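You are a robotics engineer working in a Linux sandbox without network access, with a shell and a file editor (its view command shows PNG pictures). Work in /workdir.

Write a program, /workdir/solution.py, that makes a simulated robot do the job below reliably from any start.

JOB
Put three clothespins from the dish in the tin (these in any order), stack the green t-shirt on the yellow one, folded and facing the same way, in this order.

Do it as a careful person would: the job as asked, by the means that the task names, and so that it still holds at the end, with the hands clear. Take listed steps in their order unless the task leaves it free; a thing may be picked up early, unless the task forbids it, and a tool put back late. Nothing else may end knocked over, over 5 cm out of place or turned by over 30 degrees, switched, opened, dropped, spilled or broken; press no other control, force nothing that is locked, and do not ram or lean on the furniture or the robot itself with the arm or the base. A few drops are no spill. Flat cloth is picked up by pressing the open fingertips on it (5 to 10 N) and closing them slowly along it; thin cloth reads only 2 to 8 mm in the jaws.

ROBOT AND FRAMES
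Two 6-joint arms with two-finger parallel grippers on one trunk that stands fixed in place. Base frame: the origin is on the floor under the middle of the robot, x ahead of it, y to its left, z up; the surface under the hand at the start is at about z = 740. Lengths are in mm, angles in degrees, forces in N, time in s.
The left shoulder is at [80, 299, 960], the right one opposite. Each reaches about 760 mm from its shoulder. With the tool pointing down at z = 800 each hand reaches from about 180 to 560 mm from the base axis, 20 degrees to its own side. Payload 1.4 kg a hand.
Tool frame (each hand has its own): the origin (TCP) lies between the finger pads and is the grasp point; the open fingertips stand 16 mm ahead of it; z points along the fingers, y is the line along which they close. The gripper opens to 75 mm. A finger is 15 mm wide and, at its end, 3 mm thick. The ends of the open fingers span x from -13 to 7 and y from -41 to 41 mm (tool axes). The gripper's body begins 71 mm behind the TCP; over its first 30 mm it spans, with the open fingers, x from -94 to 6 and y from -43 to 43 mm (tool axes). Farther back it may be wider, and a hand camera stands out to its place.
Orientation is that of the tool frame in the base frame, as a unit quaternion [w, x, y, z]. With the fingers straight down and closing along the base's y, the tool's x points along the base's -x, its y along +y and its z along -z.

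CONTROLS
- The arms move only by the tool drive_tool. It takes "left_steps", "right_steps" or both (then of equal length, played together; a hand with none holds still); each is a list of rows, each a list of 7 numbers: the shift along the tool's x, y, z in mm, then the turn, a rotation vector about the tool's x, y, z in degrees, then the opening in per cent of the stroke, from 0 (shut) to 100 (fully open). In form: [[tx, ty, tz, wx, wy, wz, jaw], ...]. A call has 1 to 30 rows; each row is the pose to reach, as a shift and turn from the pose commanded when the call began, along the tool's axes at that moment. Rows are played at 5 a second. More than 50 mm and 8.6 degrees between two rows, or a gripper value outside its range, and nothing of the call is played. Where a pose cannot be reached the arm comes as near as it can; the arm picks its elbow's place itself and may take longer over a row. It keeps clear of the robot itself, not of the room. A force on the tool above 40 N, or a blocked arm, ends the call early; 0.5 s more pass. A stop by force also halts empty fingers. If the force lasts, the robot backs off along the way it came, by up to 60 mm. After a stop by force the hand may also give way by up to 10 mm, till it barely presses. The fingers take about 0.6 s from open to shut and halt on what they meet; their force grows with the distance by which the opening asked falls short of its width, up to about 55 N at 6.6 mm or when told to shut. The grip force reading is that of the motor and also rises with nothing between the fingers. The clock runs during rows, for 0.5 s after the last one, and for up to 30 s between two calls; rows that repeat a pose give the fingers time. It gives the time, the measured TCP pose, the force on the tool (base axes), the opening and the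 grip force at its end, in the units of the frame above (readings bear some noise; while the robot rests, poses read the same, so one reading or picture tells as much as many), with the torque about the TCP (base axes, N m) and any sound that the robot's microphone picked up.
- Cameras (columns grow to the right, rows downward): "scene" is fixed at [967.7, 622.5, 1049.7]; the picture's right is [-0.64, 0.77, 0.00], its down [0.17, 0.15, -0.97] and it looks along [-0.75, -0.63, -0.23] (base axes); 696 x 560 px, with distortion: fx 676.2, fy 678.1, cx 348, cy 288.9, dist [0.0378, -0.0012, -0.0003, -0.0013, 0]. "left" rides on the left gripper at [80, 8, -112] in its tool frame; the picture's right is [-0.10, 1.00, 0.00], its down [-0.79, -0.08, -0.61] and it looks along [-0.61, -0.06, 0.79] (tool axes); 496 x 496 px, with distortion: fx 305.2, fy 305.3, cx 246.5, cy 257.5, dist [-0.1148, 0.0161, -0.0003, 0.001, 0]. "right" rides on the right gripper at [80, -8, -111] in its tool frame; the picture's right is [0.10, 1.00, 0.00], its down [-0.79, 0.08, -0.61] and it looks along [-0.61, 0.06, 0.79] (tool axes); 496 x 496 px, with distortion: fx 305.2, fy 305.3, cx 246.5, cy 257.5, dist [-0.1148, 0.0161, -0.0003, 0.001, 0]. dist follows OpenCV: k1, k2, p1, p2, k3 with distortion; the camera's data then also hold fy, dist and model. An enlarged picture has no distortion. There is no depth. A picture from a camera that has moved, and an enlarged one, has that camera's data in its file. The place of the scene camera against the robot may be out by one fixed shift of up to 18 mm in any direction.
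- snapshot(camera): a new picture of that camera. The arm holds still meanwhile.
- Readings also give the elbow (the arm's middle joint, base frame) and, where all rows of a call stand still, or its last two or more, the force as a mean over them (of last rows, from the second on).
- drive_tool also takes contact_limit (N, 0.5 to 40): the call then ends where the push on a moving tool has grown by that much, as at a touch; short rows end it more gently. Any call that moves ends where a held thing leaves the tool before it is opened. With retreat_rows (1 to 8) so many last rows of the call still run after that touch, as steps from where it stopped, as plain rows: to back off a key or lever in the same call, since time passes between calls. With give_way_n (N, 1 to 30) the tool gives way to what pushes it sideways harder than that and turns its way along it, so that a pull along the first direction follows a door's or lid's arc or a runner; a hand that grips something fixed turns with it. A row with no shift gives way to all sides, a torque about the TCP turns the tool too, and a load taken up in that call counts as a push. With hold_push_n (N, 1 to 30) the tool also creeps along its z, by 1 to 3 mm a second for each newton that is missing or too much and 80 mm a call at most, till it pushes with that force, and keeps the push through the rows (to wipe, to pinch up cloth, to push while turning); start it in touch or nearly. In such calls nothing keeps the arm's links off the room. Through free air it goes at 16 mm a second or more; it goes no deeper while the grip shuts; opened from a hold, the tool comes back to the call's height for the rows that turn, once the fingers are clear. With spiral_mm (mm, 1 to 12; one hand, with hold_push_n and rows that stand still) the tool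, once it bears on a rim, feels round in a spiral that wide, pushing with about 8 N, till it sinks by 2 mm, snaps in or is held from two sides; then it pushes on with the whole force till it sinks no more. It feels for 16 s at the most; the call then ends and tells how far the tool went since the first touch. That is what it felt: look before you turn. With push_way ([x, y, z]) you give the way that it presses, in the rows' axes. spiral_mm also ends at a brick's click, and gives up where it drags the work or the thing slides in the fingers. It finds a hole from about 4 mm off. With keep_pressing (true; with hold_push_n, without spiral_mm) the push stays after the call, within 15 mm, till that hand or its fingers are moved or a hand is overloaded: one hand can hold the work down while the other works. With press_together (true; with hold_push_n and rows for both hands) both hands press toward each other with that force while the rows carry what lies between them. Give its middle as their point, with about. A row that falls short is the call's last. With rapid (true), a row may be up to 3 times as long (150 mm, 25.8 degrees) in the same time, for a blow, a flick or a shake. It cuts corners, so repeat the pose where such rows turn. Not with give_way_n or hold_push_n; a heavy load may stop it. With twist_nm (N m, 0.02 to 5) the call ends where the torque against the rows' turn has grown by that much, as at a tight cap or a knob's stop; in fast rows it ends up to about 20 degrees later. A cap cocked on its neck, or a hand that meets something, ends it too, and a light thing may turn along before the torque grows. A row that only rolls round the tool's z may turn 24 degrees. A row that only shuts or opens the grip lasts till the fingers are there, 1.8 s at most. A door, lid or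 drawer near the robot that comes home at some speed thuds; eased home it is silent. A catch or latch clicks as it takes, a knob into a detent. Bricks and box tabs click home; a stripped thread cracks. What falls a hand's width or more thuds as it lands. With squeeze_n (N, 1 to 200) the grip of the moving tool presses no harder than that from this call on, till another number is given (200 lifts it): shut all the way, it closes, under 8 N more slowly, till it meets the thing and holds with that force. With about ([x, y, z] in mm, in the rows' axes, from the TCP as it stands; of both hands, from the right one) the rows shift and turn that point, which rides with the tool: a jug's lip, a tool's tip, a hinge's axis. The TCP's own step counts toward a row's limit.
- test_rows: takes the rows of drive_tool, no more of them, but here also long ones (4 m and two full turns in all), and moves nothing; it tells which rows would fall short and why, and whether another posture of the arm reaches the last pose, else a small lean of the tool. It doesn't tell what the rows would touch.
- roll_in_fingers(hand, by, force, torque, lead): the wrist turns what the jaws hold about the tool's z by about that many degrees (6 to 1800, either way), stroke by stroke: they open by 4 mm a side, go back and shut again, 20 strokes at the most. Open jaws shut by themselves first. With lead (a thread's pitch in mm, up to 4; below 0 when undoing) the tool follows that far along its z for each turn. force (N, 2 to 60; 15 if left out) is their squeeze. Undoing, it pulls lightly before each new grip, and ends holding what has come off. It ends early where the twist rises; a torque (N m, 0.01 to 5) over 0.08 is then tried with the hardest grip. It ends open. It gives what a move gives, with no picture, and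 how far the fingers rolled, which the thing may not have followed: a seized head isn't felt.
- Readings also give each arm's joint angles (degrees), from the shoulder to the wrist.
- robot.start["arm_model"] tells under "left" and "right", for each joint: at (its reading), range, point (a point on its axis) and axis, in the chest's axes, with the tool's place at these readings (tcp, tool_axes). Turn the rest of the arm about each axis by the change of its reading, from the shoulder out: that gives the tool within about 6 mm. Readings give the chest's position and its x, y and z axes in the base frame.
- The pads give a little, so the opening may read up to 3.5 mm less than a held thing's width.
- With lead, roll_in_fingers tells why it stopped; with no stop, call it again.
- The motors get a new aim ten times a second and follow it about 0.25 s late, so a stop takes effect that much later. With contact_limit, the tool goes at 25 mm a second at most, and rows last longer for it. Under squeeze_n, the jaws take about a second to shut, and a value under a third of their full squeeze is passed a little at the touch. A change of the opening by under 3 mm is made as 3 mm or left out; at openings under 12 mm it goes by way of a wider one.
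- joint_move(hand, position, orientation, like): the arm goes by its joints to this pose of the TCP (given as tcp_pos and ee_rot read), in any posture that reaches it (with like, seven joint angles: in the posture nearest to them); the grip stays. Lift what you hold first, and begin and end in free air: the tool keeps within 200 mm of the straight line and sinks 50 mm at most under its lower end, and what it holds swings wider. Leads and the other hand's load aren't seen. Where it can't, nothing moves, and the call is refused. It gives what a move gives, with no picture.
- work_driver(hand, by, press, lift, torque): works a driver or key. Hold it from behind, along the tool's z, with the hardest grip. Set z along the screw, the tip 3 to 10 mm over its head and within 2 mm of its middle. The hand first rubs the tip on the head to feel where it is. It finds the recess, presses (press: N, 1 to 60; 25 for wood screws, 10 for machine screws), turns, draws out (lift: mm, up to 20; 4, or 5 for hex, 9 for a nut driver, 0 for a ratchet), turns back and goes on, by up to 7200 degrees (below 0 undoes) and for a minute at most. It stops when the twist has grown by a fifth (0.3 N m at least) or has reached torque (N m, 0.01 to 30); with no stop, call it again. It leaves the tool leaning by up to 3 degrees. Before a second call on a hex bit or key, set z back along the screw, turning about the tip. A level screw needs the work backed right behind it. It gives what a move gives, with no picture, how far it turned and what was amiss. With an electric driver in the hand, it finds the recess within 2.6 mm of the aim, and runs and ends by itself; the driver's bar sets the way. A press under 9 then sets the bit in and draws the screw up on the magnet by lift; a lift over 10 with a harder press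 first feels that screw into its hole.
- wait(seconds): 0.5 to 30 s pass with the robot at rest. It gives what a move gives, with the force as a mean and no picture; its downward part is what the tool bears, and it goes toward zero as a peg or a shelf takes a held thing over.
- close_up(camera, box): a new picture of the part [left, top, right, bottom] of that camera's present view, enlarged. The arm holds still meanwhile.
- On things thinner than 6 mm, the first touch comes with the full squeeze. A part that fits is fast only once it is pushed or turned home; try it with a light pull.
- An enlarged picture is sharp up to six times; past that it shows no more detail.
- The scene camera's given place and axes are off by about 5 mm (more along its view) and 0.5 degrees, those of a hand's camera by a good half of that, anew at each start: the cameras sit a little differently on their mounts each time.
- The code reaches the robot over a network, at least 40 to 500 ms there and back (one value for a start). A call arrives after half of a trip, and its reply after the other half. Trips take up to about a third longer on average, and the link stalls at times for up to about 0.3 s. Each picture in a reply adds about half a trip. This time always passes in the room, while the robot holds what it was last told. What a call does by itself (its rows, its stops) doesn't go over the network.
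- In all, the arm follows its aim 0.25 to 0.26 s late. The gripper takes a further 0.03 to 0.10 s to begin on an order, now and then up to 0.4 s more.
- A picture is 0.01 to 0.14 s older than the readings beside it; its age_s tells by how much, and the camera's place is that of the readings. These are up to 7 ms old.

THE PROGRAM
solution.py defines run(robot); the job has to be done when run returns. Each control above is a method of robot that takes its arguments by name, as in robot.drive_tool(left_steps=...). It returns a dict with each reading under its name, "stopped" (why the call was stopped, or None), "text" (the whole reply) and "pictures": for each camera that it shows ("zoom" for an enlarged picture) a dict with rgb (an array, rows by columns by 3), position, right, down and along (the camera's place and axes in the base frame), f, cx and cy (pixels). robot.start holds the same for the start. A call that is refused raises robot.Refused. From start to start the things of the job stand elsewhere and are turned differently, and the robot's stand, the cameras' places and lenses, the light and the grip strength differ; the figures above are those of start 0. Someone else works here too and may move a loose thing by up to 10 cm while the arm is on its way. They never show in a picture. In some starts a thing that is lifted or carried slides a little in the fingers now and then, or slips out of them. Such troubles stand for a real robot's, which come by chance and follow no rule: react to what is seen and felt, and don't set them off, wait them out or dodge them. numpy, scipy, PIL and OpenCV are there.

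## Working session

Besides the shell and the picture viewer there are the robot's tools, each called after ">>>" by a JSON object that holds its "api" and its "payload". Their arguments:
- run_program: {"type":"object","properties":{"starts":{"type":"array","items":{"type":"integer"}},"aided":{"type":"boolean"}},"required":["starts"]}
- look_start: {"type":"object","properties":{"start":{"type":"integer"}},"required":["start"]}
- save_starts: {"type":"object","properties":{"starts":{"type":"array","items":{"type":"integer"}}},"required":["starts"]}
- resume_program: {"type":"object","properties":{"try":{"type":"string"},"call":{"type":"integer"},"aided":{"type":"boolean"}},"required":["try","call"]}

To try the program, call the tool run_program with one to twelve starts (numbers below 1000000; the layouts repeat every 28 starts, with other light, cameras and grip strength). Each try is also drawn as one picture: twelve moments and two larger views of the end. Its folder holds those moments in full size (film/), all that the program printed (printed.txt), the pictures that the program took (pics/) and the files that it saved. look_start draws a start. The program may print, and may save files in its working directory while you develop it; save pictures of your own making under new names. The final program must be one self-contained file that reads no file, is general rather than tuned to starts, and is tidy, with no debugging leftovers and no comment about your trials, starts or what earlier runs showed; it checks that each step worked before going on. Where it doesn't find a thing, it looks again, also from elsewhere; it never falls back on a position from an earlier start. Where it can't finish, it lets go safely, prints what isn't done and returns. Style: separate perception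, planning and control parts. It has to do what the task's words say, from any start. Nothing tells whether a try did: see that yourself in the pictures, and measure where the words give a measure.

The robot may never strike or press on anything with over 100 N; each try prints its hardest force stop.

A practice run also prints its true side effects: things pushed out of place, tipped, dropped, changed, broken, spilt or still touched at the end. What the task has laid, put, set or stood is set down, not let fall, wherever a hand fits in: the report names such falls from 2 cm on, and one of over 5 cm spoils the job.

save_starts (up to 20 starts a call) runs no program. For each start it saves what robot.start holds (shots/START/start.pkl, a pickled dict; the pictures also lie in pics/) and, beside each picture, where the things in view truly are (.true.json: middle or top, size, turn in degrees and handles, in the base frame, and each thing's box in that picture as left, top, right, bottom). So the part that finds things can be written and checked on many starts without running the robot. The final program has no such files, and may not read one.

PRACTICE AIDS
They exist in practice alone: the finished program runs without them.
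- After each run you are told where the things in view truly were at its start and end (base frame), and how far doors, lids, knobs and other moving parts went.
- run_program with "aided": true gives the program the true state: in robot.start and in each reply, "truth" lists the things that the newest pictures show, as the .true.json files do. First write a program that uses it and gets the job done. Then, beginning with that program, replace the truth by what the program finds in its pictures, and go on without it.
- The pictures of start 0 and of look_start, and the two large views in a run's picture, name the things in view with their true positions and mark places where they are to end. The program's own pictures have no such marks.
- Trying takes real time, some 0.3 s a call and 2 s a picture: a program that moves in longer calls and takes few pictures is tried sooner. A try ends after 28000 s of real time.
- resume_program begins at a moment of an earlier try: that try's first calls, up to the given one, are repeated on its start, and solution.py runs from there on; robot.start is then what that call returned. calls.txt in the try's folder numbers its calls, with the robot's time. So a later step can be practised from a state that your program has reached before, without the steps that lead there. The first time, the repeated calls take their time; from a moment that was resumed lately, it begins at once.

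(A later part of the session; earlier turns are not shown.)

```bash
                self.arms.move({hand: [looking(hand, *pose)] for hand, pose in zip(HANDS, poses)}, rest=1)
                views += [self.arms.view(hand) for hand in HANDS]
            self.scene = Scene(views)
            if not self.scene.missing():
                return
        raise Failure("not found: " + ", ".join(self.scene.missing()))

    def view(self, hand):
        return self.scene.calibration.apply(self.arms.view(hand))

    def view_from(self, hand, point, lean=0.0, yaw=None):
        self.arms.move({hand: [looking(hand, point, lean, yaw)]}, rest=1)
        return self.scene.calibration.refine(self.arms.view(hand))

    def look_at_shirt(self, z=TABLE_Z + 5):
        """The shirt's silhouette, from over the lane and, where part of it is out of view, from further aside."""
        views = []
        for apart in (135, 300):
            for x, height, lean in ((290, 1060, 8), (480, 1050, 22)):
                self.arms.move({hand: [looking(hand, (x, self.scene.lane_middle() + SIDE[hand] * apart, height), lean, 0)]
                                for hand in HANDS}, rest=1)
                views += [self.scene.calibration.refine(self.arms.view(hand)) for hand in HANDS]
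            shirt = find_shirt(views, z)
            if shirt is not None and not (grown(shirt.mask, 3) & shirt.unseen).any():
                break
        if shirt is None:
            raise Failure("the green t-shirt is not to be seen")
        return shirt

    # Moving

    def level(self, hand, step):
        """The step to command so that the tool is truly turned as the step says."""
        joints = joint_angles(hand, step.point, step.axes)
        if joints is None:
            return step
        error = step.axes @ turn("z", SIDE[hand] * joints[-1]) @ self.scene.calibration.error[hand][:3]
        return step._replace(axes=twist(error).T @ step.axes)

    def aside(self, hand):
        return looking(hand, (300, self.scene.lane_middle() + SIDE[hand] * 400, 1000))

    def make_room(self, working):
        for hand in HANDS:
            if hand not in working and np.linalg.norm(self.arms.aim[hand].point - self.aside(hand).point) > 5:
                self.arms.move({hand: [self.aside(hand)]})

    def holders(self):
        return [hand for hand in HANDS if self.arms.aim[hand].opening == 0 and self.arms.opening(hand) > self.LEAST_CLOTH]

    def carry(self, routes, **options):
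        """Moves, and makes sure that nothing has slipped out of a hand."""
        before = self.holders()
        self.arms.move(routes, **options)
        if set(before) - set(self.holders()):
            raise Failure("the t-shirt slipped out of a hand")

    def shut(self, routes):
        """Plays closing rows; cloth that gives way in the jaws may stop them, and then they are finished."""
        try:
            self.arms.move(routes)
        except Failure:
            self.arms.move({hand: [self.arms.step(hand, UP * dz, 0.0) for dz in (-3, 0, -3, 0)] for hand in routes})

    # Cloth on the table

    def pinch(self, pinches):
        """Presses the open fingertips on the cloth and closes them along it."""
        if any(pinch is None for pinch in pinches.values()):
            raise Failure("a hand does not reach its place on the t-shirt")
        arms, goals = self.arms, {hand: self.level(hand, pinch.step) for hand, pinch in pinches.items()}
        self.make_room(goals)
        arms.move({hand: [shifted(goal, UP * 150), shifted(goal, UP * 45)] for hand, goal in goals.items()})
        arms.move({hand: [shifted(goal, -UP * self.PRESS)] for hand, goal in goals.items()}, speed=90)
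        routes = {}
        for hand, goal in goals.items():
            ease = UP * np.clip(arms.point(hand)[2] - arms.aim[hand].point[2] - self.PRESS, -4, 20)
            rub = goal.axes[:, 0] * [1.3, 1.3, 0]
            routes[hand] = [arms.step(hand, ease + rub * (-1) ** k, goal.opening * max(1 - k / 3, 0)) for k in range(1, 6)]
            routes[hand].append(arms.step(hand, ease + UP * 12, 0.0))
        self.shut(routes)
        if set(goals) - set(self.holders()):
            raise Failure("a pinch caught no cloth")

    def let_go(self, sweeps, opening=30.0):
        """Opens each hand a little, sweeps it off the cloth and lifts it."""
        arms, routes = self.arms, {}
        for hand, sweep in sweeps.items():
            sweep = at_height(sweep, 0)
            routes[hand] = [arms.step(hand, shift, opening) for shift in (
                unit(sweep) * 3, unit(sweep) * 6, sweep * 0.6 + UP, sweep + UP * 2, sweep * 1.1 + UP * 32, sweep / 2 + UP * 170)]
        arms.move(routes)

    def fold_over(self, shifts, rise, end, sweep, opening):
        """Carries the pinched cloth over in an arc, with the hands coming upright, and lets go."""
        routes = {}
        for hand, shift in shifts.items():
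            start = self.arms.aim[hand]
            tips = start.point + TIP_AHEAD * start.axes[:, 2]
            upright = twist_between(start.axes, tool_axes(angle_of(-start.axes[:, 0])))
            upright *= np.clip(np.linalg.norm(shift) / 150 - 1, 0, 1)
            routes[hand] = []
            for phase in np.linspace(0, np.pi, 8)[1:]:
                share = (1 - np.cos(phase)) / 4 + phase / np.pi / 2
                height = rise * np.linalg.norm(shift) / 2 * np.sin(phase) + end * share
                routes[hand].append(tips_at(tips[:2] + shift * share, tips[2] + height, start.axes @ twist(upright * share)))
        self.carry(routes, speed=170)
        self.let_go({hand: unit(shift) * sweep for hand, shift in shifts.items()}, opening)

    def push(self, box, shift):
        """Slides the pile sideways with the open fingers of the right hand."""
        hand, way = "right", box.axes()[1] * np.sign(shift @ box.axes()[1])
        start = box.middle - way * (box.size[1] / 2 + 7)
        stops = (start - way * 35, start + shift)
        poses = (tool_axes(angle_of(-way), lean) for lean in range(-8, 40, 2))
        axes = next((axes for axes in poses if all(is_free(hand, tips_at(stop, TABLE_Z + 8, axes), []) for stop in stops)), None)
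        if axes is None:
            raise Failure("the pile is out of reach")

        def at(spot, height):
            return self.level(hand, tips_at(spot, TABLE_Z + height, axes, STROKE))

        self.make_room([hand])
        self.arms.move({hand: [at(stops[0], 190), at(stops[0], 60)]})
        self.arms.move({hand: [at(stops[0], 8), at(start - way * 5, 8), at(stops[1], 8)]}, speed=70, rest=1)
        self.arms.move({hand: [at(stops[1] - way * 25, 10), at(stops[1] - way * 30, 190)]})

    # Cloth in the air

    def abreast(self, middle, z, gap, lean, roll=0.0, yaw=0.0):
        """Steps for both shut hands, side by side; roll turns them toward each other."""
        return {hand: holding(hand, at_height(middle + heading(yaw + 90) * SIDE[hand] * gap / 2, z), lean, SIDE[hand] * roll)
                for hand in HANDS}

    def carry_abreast(self, stations, **options):
        steps = [self.abreast(*station) for station in stations]
        self.carry({hand: [step[hand] for step in steps] for hand in HANDS}, **options)

    def stretch(self, middle, z, gap, lean, roll=0.0):
        """Draws the hands apart till the cloth holds them back; gives the gap at which it is just taut."""
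        while gap < 560:
            self.carry_abreast([(middle, z, gap, lean, roll)])
            reached = self.arms.point("left")[1] - self.arms.point("right")[1]
            if gap - reached > 7:
                return reached - (gap - reached) / 4
            gap += 24
        raise Failure("the t-shirt does not come taut")

    def hanging_spot(self, hand):
        return np.array([450.0, np.clip(self.scene.lane_middle(), -50, 50) + 70 * SIDE[hand]])

    def hang_up(self, hand, pinch, shirt):
        """Lifts the shirt by one pinch, with the hand rolled so that the cloth hangs free of it."""
        self.pinch({hand: pinch})
        roll = np.clip(-angle_of(at_height(shirt.middle - pinch.spot, 0) @ pinch.step.axes), -108, 108)
        spot, length = self.hanging_spot(hand), 300 if shirt.area < 60000 else 440
        self.carry({hand: [self.arms.step(hand, at_height((shirt.middle - pinch.spot) * 0.4, 150)),
                           holding(hand, at_height((shirt.middle + spot) / 2, 850 + length * 0.7), 45, roll / 2),
                           holding(hand, at_height(spot, 980 + length), 80, roll)]})

    def find_lowest(self, holder):
        """Brings the hanging shirt's end before the free hand's camera; gives its height."""
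        hand, spot = OTHER[holder], self.hanging_spot(holder)
        self.carry({hand: [facing(hand, spot, 1000, 330, 65)]}, rest=2)
        for _ in range(3):
            low = lowest_height(self.view(hand), self.arms.point(holder))
            if low is not None and low < 1090:
                height = np.clip(low, 915, 1030)
                if height != low:
                    self.carry({holder: [self.arms.step(holder, UP * (height - low))]}, speed=160, rest=2)
                return height
            self.carry({holder: [self.arms.step(holder, -UP * 100)]}, speed=160, rest=3)
        raise Failure("no t-shirt is seen to hang from the hand")

    def take_lowest(self, holder):
        """Takes the hanging shirt's lowest corner with the free hand; gives the distance between the hands."""
        hand, spot, height = OTHER[holder], self.hanging_spot(holder), self.find_lowest(holder)
        for _ in range(3):
            views = []
            for swing in (-35, 28, 0):
                self.carry({hand: [facing(hand, spot, height, 280, 75, swing)]}, rest=1)
                views.append(self.view(hand))
            corner = lowest_corner(views, self.arms.point(holder), height)
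            if corner is None:
                continue
            grip = self.level(hand, Step(corner, tool_axes(bearing(hand, corner), 98), STROKE))
            ahead = grip.axes[:, 2]
            self.carry({hand: [shifted(grip, ahead * -90), shifted(grip, ahead * 4)]}, speed=130, rest=1)
            self.shut({hand: [shifted(grip, ahead * (6, 4)[k % 2], opening) for k, opening in enumerate((50, 25, 0, 0, 0))]})
            if hand in self.holders():
                return np.linalg.norm(self.arms.point(holder) - corner)
            self.carry({hand: [shifted(grip, ahead * distance) for distance in (-4, -10, -100)]})
        raise Failure("the t-shirt's lowest corner was not caught")

    def hand_over(self, holder, length):
        """Lets the shirt hang from the other hand alone."""
        hand = OTHER[holder]
        top = at_height(self.hanging_spot(hand), min(1070 + length, 1420))
        drop = np.sqrt(max((0.88 * length) ** 2 - 180 ** 2, 0))
        self.carry({hand: [holding(hand, top, 85, SIDE[hand] * 108)],
                    holder: [holding(holder, top + [-20, SIDE[holder] * 180, -drop], 80, SIDE[holder] * 30)]})
        back = -self.arms.aim[holder].axes[:, 2]
        self.arms.move({holder: [self.arms.step(holder, back * 5, 40), self.arms.step(holder, back * 15, STROKE),
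                                 self.arms.step(holder, back * 80, STROKE)]})

    def lay_toward(self, gap, depth, near, roll=0.0):
        """Sets the hanging shirt's end on the table and draws the hands toward the robot; gives where they let go."""
        y, (right, left) = self.scene.lane_middle(), self.scene.lane()
        far, narrow = min(near + depth + 50, 700), min(gap, left - right - 60)
        self.carry_abreast([(np.array([x, y]), TABLE_Z + height, width, lean, roll * share) for x, height, width, lean, share in (
            (far, depth + 70, gap, 80, 1), (far, depth - 15, gap, 75, 1), (far - 70, depth - 45, gap, 65, 1),
            (near + 110, 145, gap, 30, 0.8), (near + 30, 80, (gap + narrow) / 2, 10, 0.6), (near, 32, narrow, 0, 0.5))], speed=200)
        ends = {hand: self.arms.point(hand)[:2] for hand in HANDS}
        self.let_go({hand: (-10, 0) for hand in HANDS}, 36.0)
        return ends

    def lay_away(self, gap, bed):
        """Sets the collar of a shirt that hangs by its hem on its bed and draws the hands away from the robot."""
        self.carry_abreast([(bed.place(along, 0), TABLE_Z + height, gap, lean, 0, bed.yaw) for along, height, lean in (
            (20, 440, 45), (30, 380, 40), (210, 200, 35), (345, 60, 35), (400, 20, 35))], speed=200)
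        self.let_go({hand: heading(bed.yaw) * 12 for hand in HANDS})

    def put_down(self):
        """Sets down whatever the hands hold, in the lane, and lifts them."""
        arms, holders = self.arms, self.holders()
        for hand in set(HANDS) - set(holders):
            arms.move({hand: [arms.step(hand, UP * 3, 40), arms.step(hand, UP * max(960 - arms.aim[hand].point[2], 6), 40)]})
        if not holders:
            return
        self.make_room(holders)
        if any(arms.aim[hand].point[2] > TABLE_Z + 50 for hand in holders):
            middle = np.array([470.0, self.scene.lane_middle()])
            high = max(1000.0, *(arms.aim[hand].point[2] for hand in holders))
            stations = [self.abreast(middle, z, 200 * (len(holders) - 1), lean) for z, lean in ((high, 50), (TABLE_Z + 80, 10))]
            arms.move({hand: [station[hand] for station in stations] for hand in holders}, speed=180)
        self.let_go({hand: (-10, 0) for hand in holders}, 50.0)


E
cat > src/60_job.py <<'E'
# ----------------------------------------------------------------------------
# The job's steps
# ----------------------------------------------------------------------------

class PinJob:
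    """Moves three pins into the tin."""

    COUNT = 3

    def __init__(self, worker):
        self.worker, self.arms, self.scene = worker, worker.arms, worker.scene

    def do(self):
        placed = 0
        for _ in range(3 * self.COUNT):
            loose, inside = self.overlook()
            if placed >= self.COUNT or not loose:
                break
            try:
                self.move(min(loose, key=lambda pin: pin.middle[0]), placed)
                placed += 1
            except Failure as trouble:
                print(f"Trying again: {trouble}.")
                self.back_off()
        if inside < 0.55 * self.COUNT:
            raise Failure("not all three clothespins are seen in the tin")

    def overlook(self):
        """The pins outside of the tin, and how many pins' worth of red is in it."""
        tin, dish = self.scene.tin.middle, self.scene.dish.middle
        self.worker.make_room(["left"])
        views = [self.worker.view_from("left", (tin[0] + 30, (tin[1] + dish[1]) / 2, 990), 12, 0)]
        self.find_tin(views)
        loose = [pin for pin in find_pins(views[0]) if self.scene.tin.distance(pin.middle) > 0]
        return loose, pins_inside(views[0], self.scene.tin)

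    def find_tin(self, views):
        """Brings the tin's place up to date, with more views if it does not seem to be where it was."""
        known, hand = self.scene.tin, views[0].hand
        tin = find_container(views, TIN, around(known.middle, 130), 0.3)
        if tin is None or np.linalg.norm(tin.middle - known.middle) > 12:
            for across, yaw in ((70, -30), (-70, 30)):
                pose = looking(hand, at_height(known.middle + [10, across], 950), 0, yaw)
                self.arms.move({hand: [pose._replace(opening=self.arms.aim[hand].opening)]}, rest=1)
                views = views + [self.worker.view(hand)]
            tin = find_container(views, TIN, around(known.middle, 160), 0.55)
        if tin is None:
            raise Failure("the tin is not to be seen")
        self.scene.tin = tin._replace(yaw=known.yaw + wrap(tin.yaw - known.yaw, 180))

    def move(self, pin, number):
        hand, grip = self.aim_at(pin)
        arms = self.arms
        arms.move({hand: [shifted(grip, UP * 30)]})
        arms.move({hand: [grip]}, speed=70, rest=1)
        if arms.point(hand)[2] > grip.point[2] + 7:
            raise Failure("a finger came down on a clothespin")
        arms.move({hand: [shifted(grip, grip.axes[:, 0] * (k % 2) * 1.5, 0.0) for k in range(1, 9)]}, squeeze_n=25)
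        arms.move({hand: [shifted(grip, UP * 70, 0.0)]}, speed=150)
        self.check_grip(hand)
        arms.move({hand: [shifted(plan_pin_place(hand, self.scene.tin, number), UP * 85)]}, speed=180, rest=1)
        self.find_tin([self.worker.view(hand)])
        place = self.worker.level(hand, plan_pin_place(hand, self.scene.tin, number))
        arms.move({hand: [shifted(place, UP * 60), shifted(place, UP * 20)]}, speed=110, rest=1)
        self.check_grip(hand)
        if arms.point(hand)[2] > place.point[2] + 26:
            raise Failure("the clothespin did not go into the tin")
        arms.move({hand: [place]}, speed=50, rest=1)
        opening = arms.opening(hand) + 11
        arms.move({hand: [shifted(place, UP * dz, opening) for dz in (1.5, 0, 1.5, 25, 100)]}, squeeze_n=200)

    def aim_at(self, pin):
        """Hovers over a pin till a look from there finds it under the fingers."""
        for _ in range(4):
            hand, grip = plan_pin_grip(pin, [self.scene.tin])
            self.worker.make_room([hand])
            self.arms.move({hand: [shifted(self.worker.level(hand, grip), UP * 95, STROKE)]}, rest=1)
            seen = [other for other in find_pins(self.worker.view(hand)) if self.scene.tin.distance(other.middle) > 0]
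            if not seen:
                break
            expected, pin = pin, min(seen, key=lambda other: np.linalg.norm(other.middle - pin.middle))
            hand_now, grip = plan_pin_grip(pin, [self.scene.tin])
            if hand_now == hand and np.linalg.norm(pin.middle - expected.middle) < 25:
                return hand, self.worker.level(hand, grip)
        raise Failure("a clothespin is not where it was")

    def check_grip(self, hand):
        if not 6 < self.arms.opening(hand) < 27:
            raise Failure("the hand holds no clothespin")

    def back_off(self):
        """Sets down a pin that is still held, on the free table, and lifts the hands."""
        arms = self.arms
        for hand in self.worker.holders():
            spot = np.array([self.scene.tin.middle[0] + 60, self.scene.lane()[1] - 60])
            down = self.worker.level(hand, tips_at(spot, TABLE_Z + 4, tool_axes(bearing(hand, spot))))
            arms.move({hand: [arms.step(hand, UP * 70), shifted(down, UP * 90), down]}, speed=100)
        arms.move({hand: [arms.step(hand, UP * dz, max(arms.opening(hand), 30)) for dz in (2, 0, max(900 - arms.aim[hand].point[2], 2))]
                   for hand in HANDS}, squeeze_n=200)


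class ShirtJob:
    """Spreads the green shirt face down, folds it and lays it on the pile."""

    DIAGONAL = 440.0        # least taut gap from a sleeve to the far hem corner
    SIDE_FOLD, HEM_FOLD = 92.0, 76.0    # half widths at the chest and at the hem
    HEM_TRAVEL = 290.0
    PILE_IN_REACH = -345.0  # both hands reach a pile up to this y

    def __init__(self, worker):
        self.worker, self.arms, self.scene = worker, worker.arms, worker.scene
        self.home = None

    def do(self):
        for attempt in range(12):
            try:
                shirt, flat = self.spread(attempt)
                self.fold_sides(shirt, flat)
                packet = self.fold_hem(flat)
                self.stack(packet)
                return
            except Failure as trouble:
                print(f"Trying again: {trouble}.")
                self.worker.put_down()
        raise Failure("the green t-shirt is not folded and stacked")

    # Spreading

    def spread(self, attempt):
        """Works on the shirt till it lies flat and face down on its bed."""
        worker, hem_lays = self.worker, 0
        for _ in range(8):
            shirt, bed = worker.look_at_shirt(), plan_bed(self.scene)
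            flat, misfit = fit_flat(shirt, self.scene.calibration.near_edge(shirt.middle[1]))
            is_open = shirt.area > 85000 and misfit < 30000
            if is_open and shirt.shows_print():
                self.open_up(shirt, *plan_cross_pick_up(shirt, flat, self.scene.obstacles()))
                hem_lays = 0
            elif misfit < 2000 and np.linalg.norm(flat.outline() - bed.outline(), axis=1).max() < 45:
                return shirt, flat
            elif is_open and hem_lays < 2:
                self.lay_by_hem(shirt, flat, bed)
                hem_lays += 1
            else:
                self.open_up(shirt, *plan_pick_up(shirt, self.scene.obstacles(), attempt % 3))
                hem_lays = 0
        raise Failure("the t-shirt does not come flat")

    def open_up(self, shirt, holder, pinch):
        """Finds a diagonal by taking the lowest corner in turns, lays that out, and then lays the shirt by its sleeves."""
        worker = self.worker
        middle = np.array([470.0, np.clip(self.scene.lane_middle(), -70, 70)])
        worker.hang_up(holder, pinch, shirt)
        for turns_left in range(4, -1, -1):
            gap = worker.take_lowest(holder)
            worker.carry_abreast([(middle, 1270, np.clip(0.75 * gap, 200, 330), 80, 80)])
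            if gap > 300:
                gap = worker.stretch(middle, 1270, gap - 20, 80, 80)
            if gap > self.DIAGONAL or not turns_left:
                break
            worker.hand_over(holder, gap)
            holder = OTHER[holder]
        self.lay_by_sleeves(worker.lay_toward(gap, 310, 320, 80))

    def lay_by_sleeves(self, ends):
        """On a shirt laid by its diagonal, one sleeve is the far tip and the other is the end further from it."""
        worker, shirt = self.worker, self.worker.look_at_shirt()
        far = shirt.tip(heading(0))
        ends = {hand: shirt.nearest(end + [-25, SIDE[hand] * 40]) for hand, end in ends.items()}
        near_hand = max(HANDS, key=lambda hand: np.linalg.norm(ends[hand] - far))
        tips = {near_hand: ends[near_hand], OTHER[near_hand]: far}
        worker.pinch({hand: plan_tip_pinch(hand, shirt, tip, self.scene.obstacles()) for hand, tip in tips.items()})
        middle = np.array([470.0, self.scene.lane_middle()])
        worker.carry_abreast([(middle, 1000, 280, 30), (middle, 1250, 300, 75)])
        worker.lay_toward(worker.stretch(middle, 1250, 325, 75), 370, 285)

    def lay_by_hem(self, shirt, flat, bed):
        worker, (along, across) = self.worker, flat.axes()
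        worker.pinch({hand: plan_tip_pinch(hand, shirt, shirt.tip(along + 0.8 * SIDE[hand] * across), self.scene.obstacles())
                      for hand in HANDS})
        worker.carry_abreast([(bed.place(260, 0), 950, 220, 30), (bed.place(110, 0), 1190, 220, 45)])
        worker.lay_away(worker.stretch(bed.place(110, 0), 1190, 235, 45), bed)

    # Folding

    def fold_sides(self, shirt, flat):
        hem = shirt.edge(flat.place(340, 0), flat.axes()[0])
        for hand in HANDS:
            self.fold_in(hand, shirt, flat, hem - flat.axes()[0] * 22, self.HEM_FOLD, opening=28.0, inset=6, rise=0.9, sweep=22)
        for hand in HANDS:
            self.fold_in(hand, shirt, flat, hem - flat.axes()[0] * 305, self.SIDE_FOLD, opening=36.0, inset=10, rise=0.65, sweep=45)

    def fold_in(self, hand, shirt, flat, middle, half_width, opening, inset, rise, sweep):
        """Folds the edge that lies abreast of a place on the shirt's middle line in, along a line at half_width."""
        outward = flat.axes()[1] * SIDE[hand]
        pinch = plan_pinch(hand, shirt.edge(middle, outward) - outward * inset, -outward, opening,
                           flat.yaw, 25, self.scene.obstacles(), deepest=60)
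        self.worker.pinch({hand: pinch})
        travel = 2 * ((pinch.spot - middle) @ outward - half_width) - 16
        self.worker.fold_over({hand: -outward * travel}, rise, 6, sweep, opening * 2 / 3)

    def fold_hem(self, flat):
        """Folds the strip's hem toward the collar; gives the box round the packet."""
        worker, (along, across) = self.worker, flat.axes()
        strip = worker.look_at_shirt(TABLE_Z + 10)
        if not 150 < strip.box(flat.yaw).size[1] < 220:
            raise Failure("the t-shirt's sides are not folded in")
        outward = {hand: unit(along + across * SIDE[hand]) for hand in HANDS}
        worker.pinch({hand: plan_pinch(hand, strip.tip(way) - way * 18, -way, 50.0, flat.yaw - SIDE[hand] * 45, 25,
                                       self.scene.obstacles()) for hand, way in outward.items()})
        worker.fold_over({hand: -along * self.HEM_TRAVEL for hand in HANDS}, 0.65, 14, 45, 24.0)
        return flat.yaw

    # Stacking

    def stack(self, yaw):
        self.find_pile()
        self.home = self.home or self.scene.pile
        if self.scene.pile.middle[1] < self.PILE_IN_REACH - 10:
            self.worker.push(self.scene.pile, heading(93) * (self.PILE_IN_REACH + 5 - self.scene.pile.middle[1]))
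            self.find_pile()
        self.turn_onto_pile(self.worker.look_at_shirt(TABLE_Z + 15), yaw)
        way_home = self.home.middle - self.scene.pile.middle
        if np.linalg.norm(way_home) > 12:
            self.worker.push(self.scene.pile, way_home + unit(way_home) * 4)
            self.scene.pile = self.scene.pile._replace(middle=self.home.middle)
        self.check_stack()

    def views_of_pile(self):
        self.worker.make_room(["right"])
        pile = self.scene.pile
        return [self.worker.view_from("right", at_height(pile.place(along, across), 1010), 0, pile.yaw + yaw)
                for along, across, yaw in ((-10, 0, 0), (50, 50, -20), (50, -50, 20))]

    def find_pile(self):
        pile = find_slab(self.views_of_pile(), "yellow", PILE, around(self.scene.pile.middle, 200), 0.3)
        if pile is None:
            raise Failure("the yellow t-shirt is not to be seen")
        self.scene.pile = pile

    def turn_onto_pile(self, packet, yaw):
        """Lifts the packet by the corners of its fold, and lays it on the pile with its front up."""
        worker, pile = self.worker, self.scene.pile
        along, across = heading(yaw), heading(yaw + 90)
        fold = packet.edge(packet.middle, along)
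        spots = {hand: packet.edge(fold - along * 25, across * SIDE[hand]) + along * 13 - across * SIDE[hand] * 20 for hand in HANDS}
        middle, gap = sum(spots.values()) / 2, np.linalg.norm(spots["left"] - spots["right"])
        if not 110 < gap < 180:
            raise Failure("the t-shirt is not folded square")
        worker.pinch({hand: Pinch(resting_on(spot, TABLE_Z, tool_axes(yaw - SIDE[hand] * 90, 28), 50.0), spot, 0)
                      for hand, spot in spots.items()})

        def carry(stations, speed):
            worker.carry({hand: [tips_at(spot + heading(way + 90) * SIDE[hand] * gap / 2, z, tool_axes(way - SIDE[hand] * 90, 28))
                                 for spot, z, way in stations] for hand in HANDS}, speed=speed)

        carry([(middle - along * back, TABLE_Z + height, yaw) for back, height in ((35, 90), (100, 190), (150, 260), (130, 315))], 150)
        carry([(pile.place(ahead - 92, 0), pile.top + height, pile.yaw)
               for ahead, height in ((210, 275), (210, 228), (178, 186), (92, 112), (25, 42), (0, 14))], 120)
        worker.let_go({hand: -heading(pile.yaw) * 22 for hand in HANDS}, 30.0)

    def check_stack(self):
        pile = self.scene.pile
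        shirt = find_shirt(self.views_of_pile(), pile.top + 12)
        if shirt is None:
            raise Failure("the green t-shirt is not on the pile")
        box = shirt.box(pile.yaw)
        print("stack", pile.local(box.middle), box.size)


def run(robot):
    worker = Worker(robot)
    try:
        worker.survey()
        PinJob(worker).do()
        ShirtJob(worker).do()
    except (Failure, robot.Refused) as trouble:
        print(f"Not done: {trouble}.")
    worker.put_down()
    worker.make_room([])
E
python3 - <<'E'
p=open('/workdir/src/30_ground.py').read()
i=p.index('class Silhouette'); j=p.index('    def tip(self')
p=p[:i]+'''def find_shirt(views, z):
    """The silhouette of the part of a level plane that the views show covered by the shirt, or None."""
    covered, bare, emblem = (np.zeros(GRID.shape[:2]) for _ in range(3))
    for view in views:
        clear, cloth, red = np.moveaxis(from_above(view, np.dstack([view.clear, *shirt_masks(view)]), z), -1, 0)
        covered += (clear > 0.99) & (cloth > 0.5)
        bare += (clear > 0.99) & (cloth <= 0.5)
        emblem += red > 0.5
    parts = blobs(grown(shrunk(covered > 4 * bare, 1), 1), 1500)
    if not parts:
        return None
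    mask = filled(shrunk(grown(parts[0], 2), 2))
    return Silhouette(mask, mask & (emblem > 0.5 * covered), covered + bare == 0)


class Silhouette:
    """The shirt on the grid, with its red print and the cells that no view showed."""

    def __init__(self, mask, emblem, unseen):
        self.mask, self.emblem, self.unseen = mask, emblem, unseen
        self.area = mask.sum() * CELL ** 2
        self.middle = GRID[mask].mean(0)
        self.outline = grid_points(outline_of(mask))
        self.depth = cv2.distanceTransform(mask.astype(np.uint8), cv2.DIST_L2, 5) * CELL

'''+p[j:]
open('/workdir/src/30_ground.py','w').write(p)
E
cat > /tmp/t.py <<'E'
exec(open('tools/load.py').read())
S=pickle.load(open('v/scenes.pkl','rb'))
def scene_of(s):
    sc=Scene.__new__(Scene); sc.calibration=Calibration.__new__(Calibration); sc.calibration.table=S[s]['table']; sc.calibration.error={h:np.zeros(6) for h in HANDS}
    for n in ('tin','dish','pile','basket'): setattr(sc,n,Box(*S[s][n]))
    return sc
if __name__=='__main__':
  ims=[]
  for s in sorted(S):
    sc=scene_of(s); t=time.time(); bed=plan_bed(sc); print(s,np.array(sc.lane()),bed,time.time()-t)
    im=np.full((410,660,3),255,np.uint8)
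    for b in sc.obstacles(): cv2.polylines(im,[grid_cells(b.corners()).astype(np.int32)],True,(0,0,0))
    cv2.polylines(im,[grid_cells(bed.outline()).astype(np.int32)],True,(0,160,0)); ims.append(np.ascontiguousarray(im[::-1,::-1][60:380,90:600]))
  mont(ims,'v/a.jpg',4,.65,sorted(S))
  for f in sorted(glob.glob('runs/00[6-9]*/top*.pkl')+glob.glob('runs/010*/top*.pkl')):
    d=pickle.load(open(f,'rb')); U=lambda k:np.unpackbits(d[k])[:410*660].reshape(410,660)>0
    sil=Silhouette(U('mask'),U('emblem'),U('unseen'))
    if sil.area>80000:
        fl,m=fit_flat(sil,272); print(f,sil.area,fl,m,d['truth'].get('lies_open'),sil.emblem.sum()*4,(grown(sil.mask,3)&sil.unseen).sum())
E
cp /tmp/t.py tools/scenes.py; timeout 500 python3 -u /tmp/t.py
```

```text
0 [-278.6  158.3] Flat(collar=array([234.8, -68.6]), yaw=8) 0.16438555717468262
1 [-246.5  152.9] Flat(collar=array([242.6, -76.5]), yaw=9) 0.10776877403259277
2 [-263.   202.4] Flat(collar=array([233., -29.]), yaw=8) 0.19756460189819336
4 [-343.4  182.3] Flat(collar=array([237.5, -57.4]), yaw=2) 0.34114503860473633
6 [-191.8  280.3] Flat(collar=array([236.2,  54.2]), yaw=5) 0.2952420711517334
9 [-199.   314.3] Flat(collar=array([232.3,  75. ]), yaw=1) 0.26398444175720215
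12 [-171.   296.4] Flat(collar=array([222.,  67.]), yaw=9) 0.20272612571716309
15 [-391.7   84.3] Flat(collar=array([ 240. , -133.7]), yaw=5) 0.21402859687805176
19 [-252.1  164.4] Flat(collar=array([234.3, -62.1]), yaw=9) 0.12420535087585449
20 [-338.9  117.7] Flat(collar=array([ 233.8, -104.9]), yaw=3) 0.18982911109924316
23 [-187.   380.4] Flat(collar=array([222., 119.]), yaw=1) 0.4328742027282715
25 [-259.   228.3] Flat(collar=array([239.6, -13. ]), yaw=0) 0.23642396926879883
26 [-364.1  104.3] Flat(collar=array([ 242.6, -126.1]), yaw=9) 0.20576071739196777
27 [-237.8  158.1] Flat(collar=array([238.8, -67.8]), yaw=9) 0.10522007942199707
runs/006_start1/top05_end.pkl 89588.0 Flat(collar=array([239.6, -91.6]), yaw=np.float64(17.1890652328107)) 24840.0 0.64 0 0
runs/006_start15/top05_end.pkl 83136.0 Flat(collar=array([ 173.6, -128.9]), yaw=np.float64(2.7894343567714404)) 9668.0 0.62 0 0
runs/006_start20/top05_end.pkl 91700.0 Flat(collar=array([ 226.1, -103.4]), yaw=np.float64(-0.013935471278610355)) 25508.0 0.63 0 0
runs/007_start20/top01_hem.pkl 92032.0 Flat(collar=array([225.6, -99.8]), yaw=np.float64(-0.007556103259759391)) 24612.0 0.63 0 0
runs/007_start20/top02_flat.pkl 137852.0 Flat(collar=array([ 261.9, -134.5]), yaw=np.float64(4.198931493067487)) 1848.0 0.94 0 0
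runs/008_start20/top01_flat.pkl 138124.0 Flat(collar=array([ 269.5, -118.4]), yaw=np.float64(-0.0009589313630295796)) 100.0 0.94 0 0
runs/009_start20/top01_hem.pkl 92184.0 Flat(collar=array([ 234.2, -103.5]), yaw=np.float64(0.2242368862540874)) 26884.0 0.63 0 0
runs/009_start20/top02_flat.pkl 134308.0 Flat(collar=array([ 239.9, -109.4]), yaw=np.float64(-0.01669568350105673)) 1008.0 0.91 0 0
runs/009_start20/top03_corners.pkl 113304.0 Flat(collar=array([ 223.4, -101.4]), yaw=np.float64(-8.368876773351424)) 12556.0 0.77 0 0
runs/010_start20/top01_flat.pkl 134324.0 Flat(collar=array([ 239.5, -108.9]), yaw=np.float64(0.010325675654853303)) 900.0 0.91 0 0
runs/010_start20/top02_corners.pkl 116892.0 Flat(collar=array([ 223.4, -101.3]), yaw=np.float64(-8.18174327917471)) 10192.0 0.79 0 0
```

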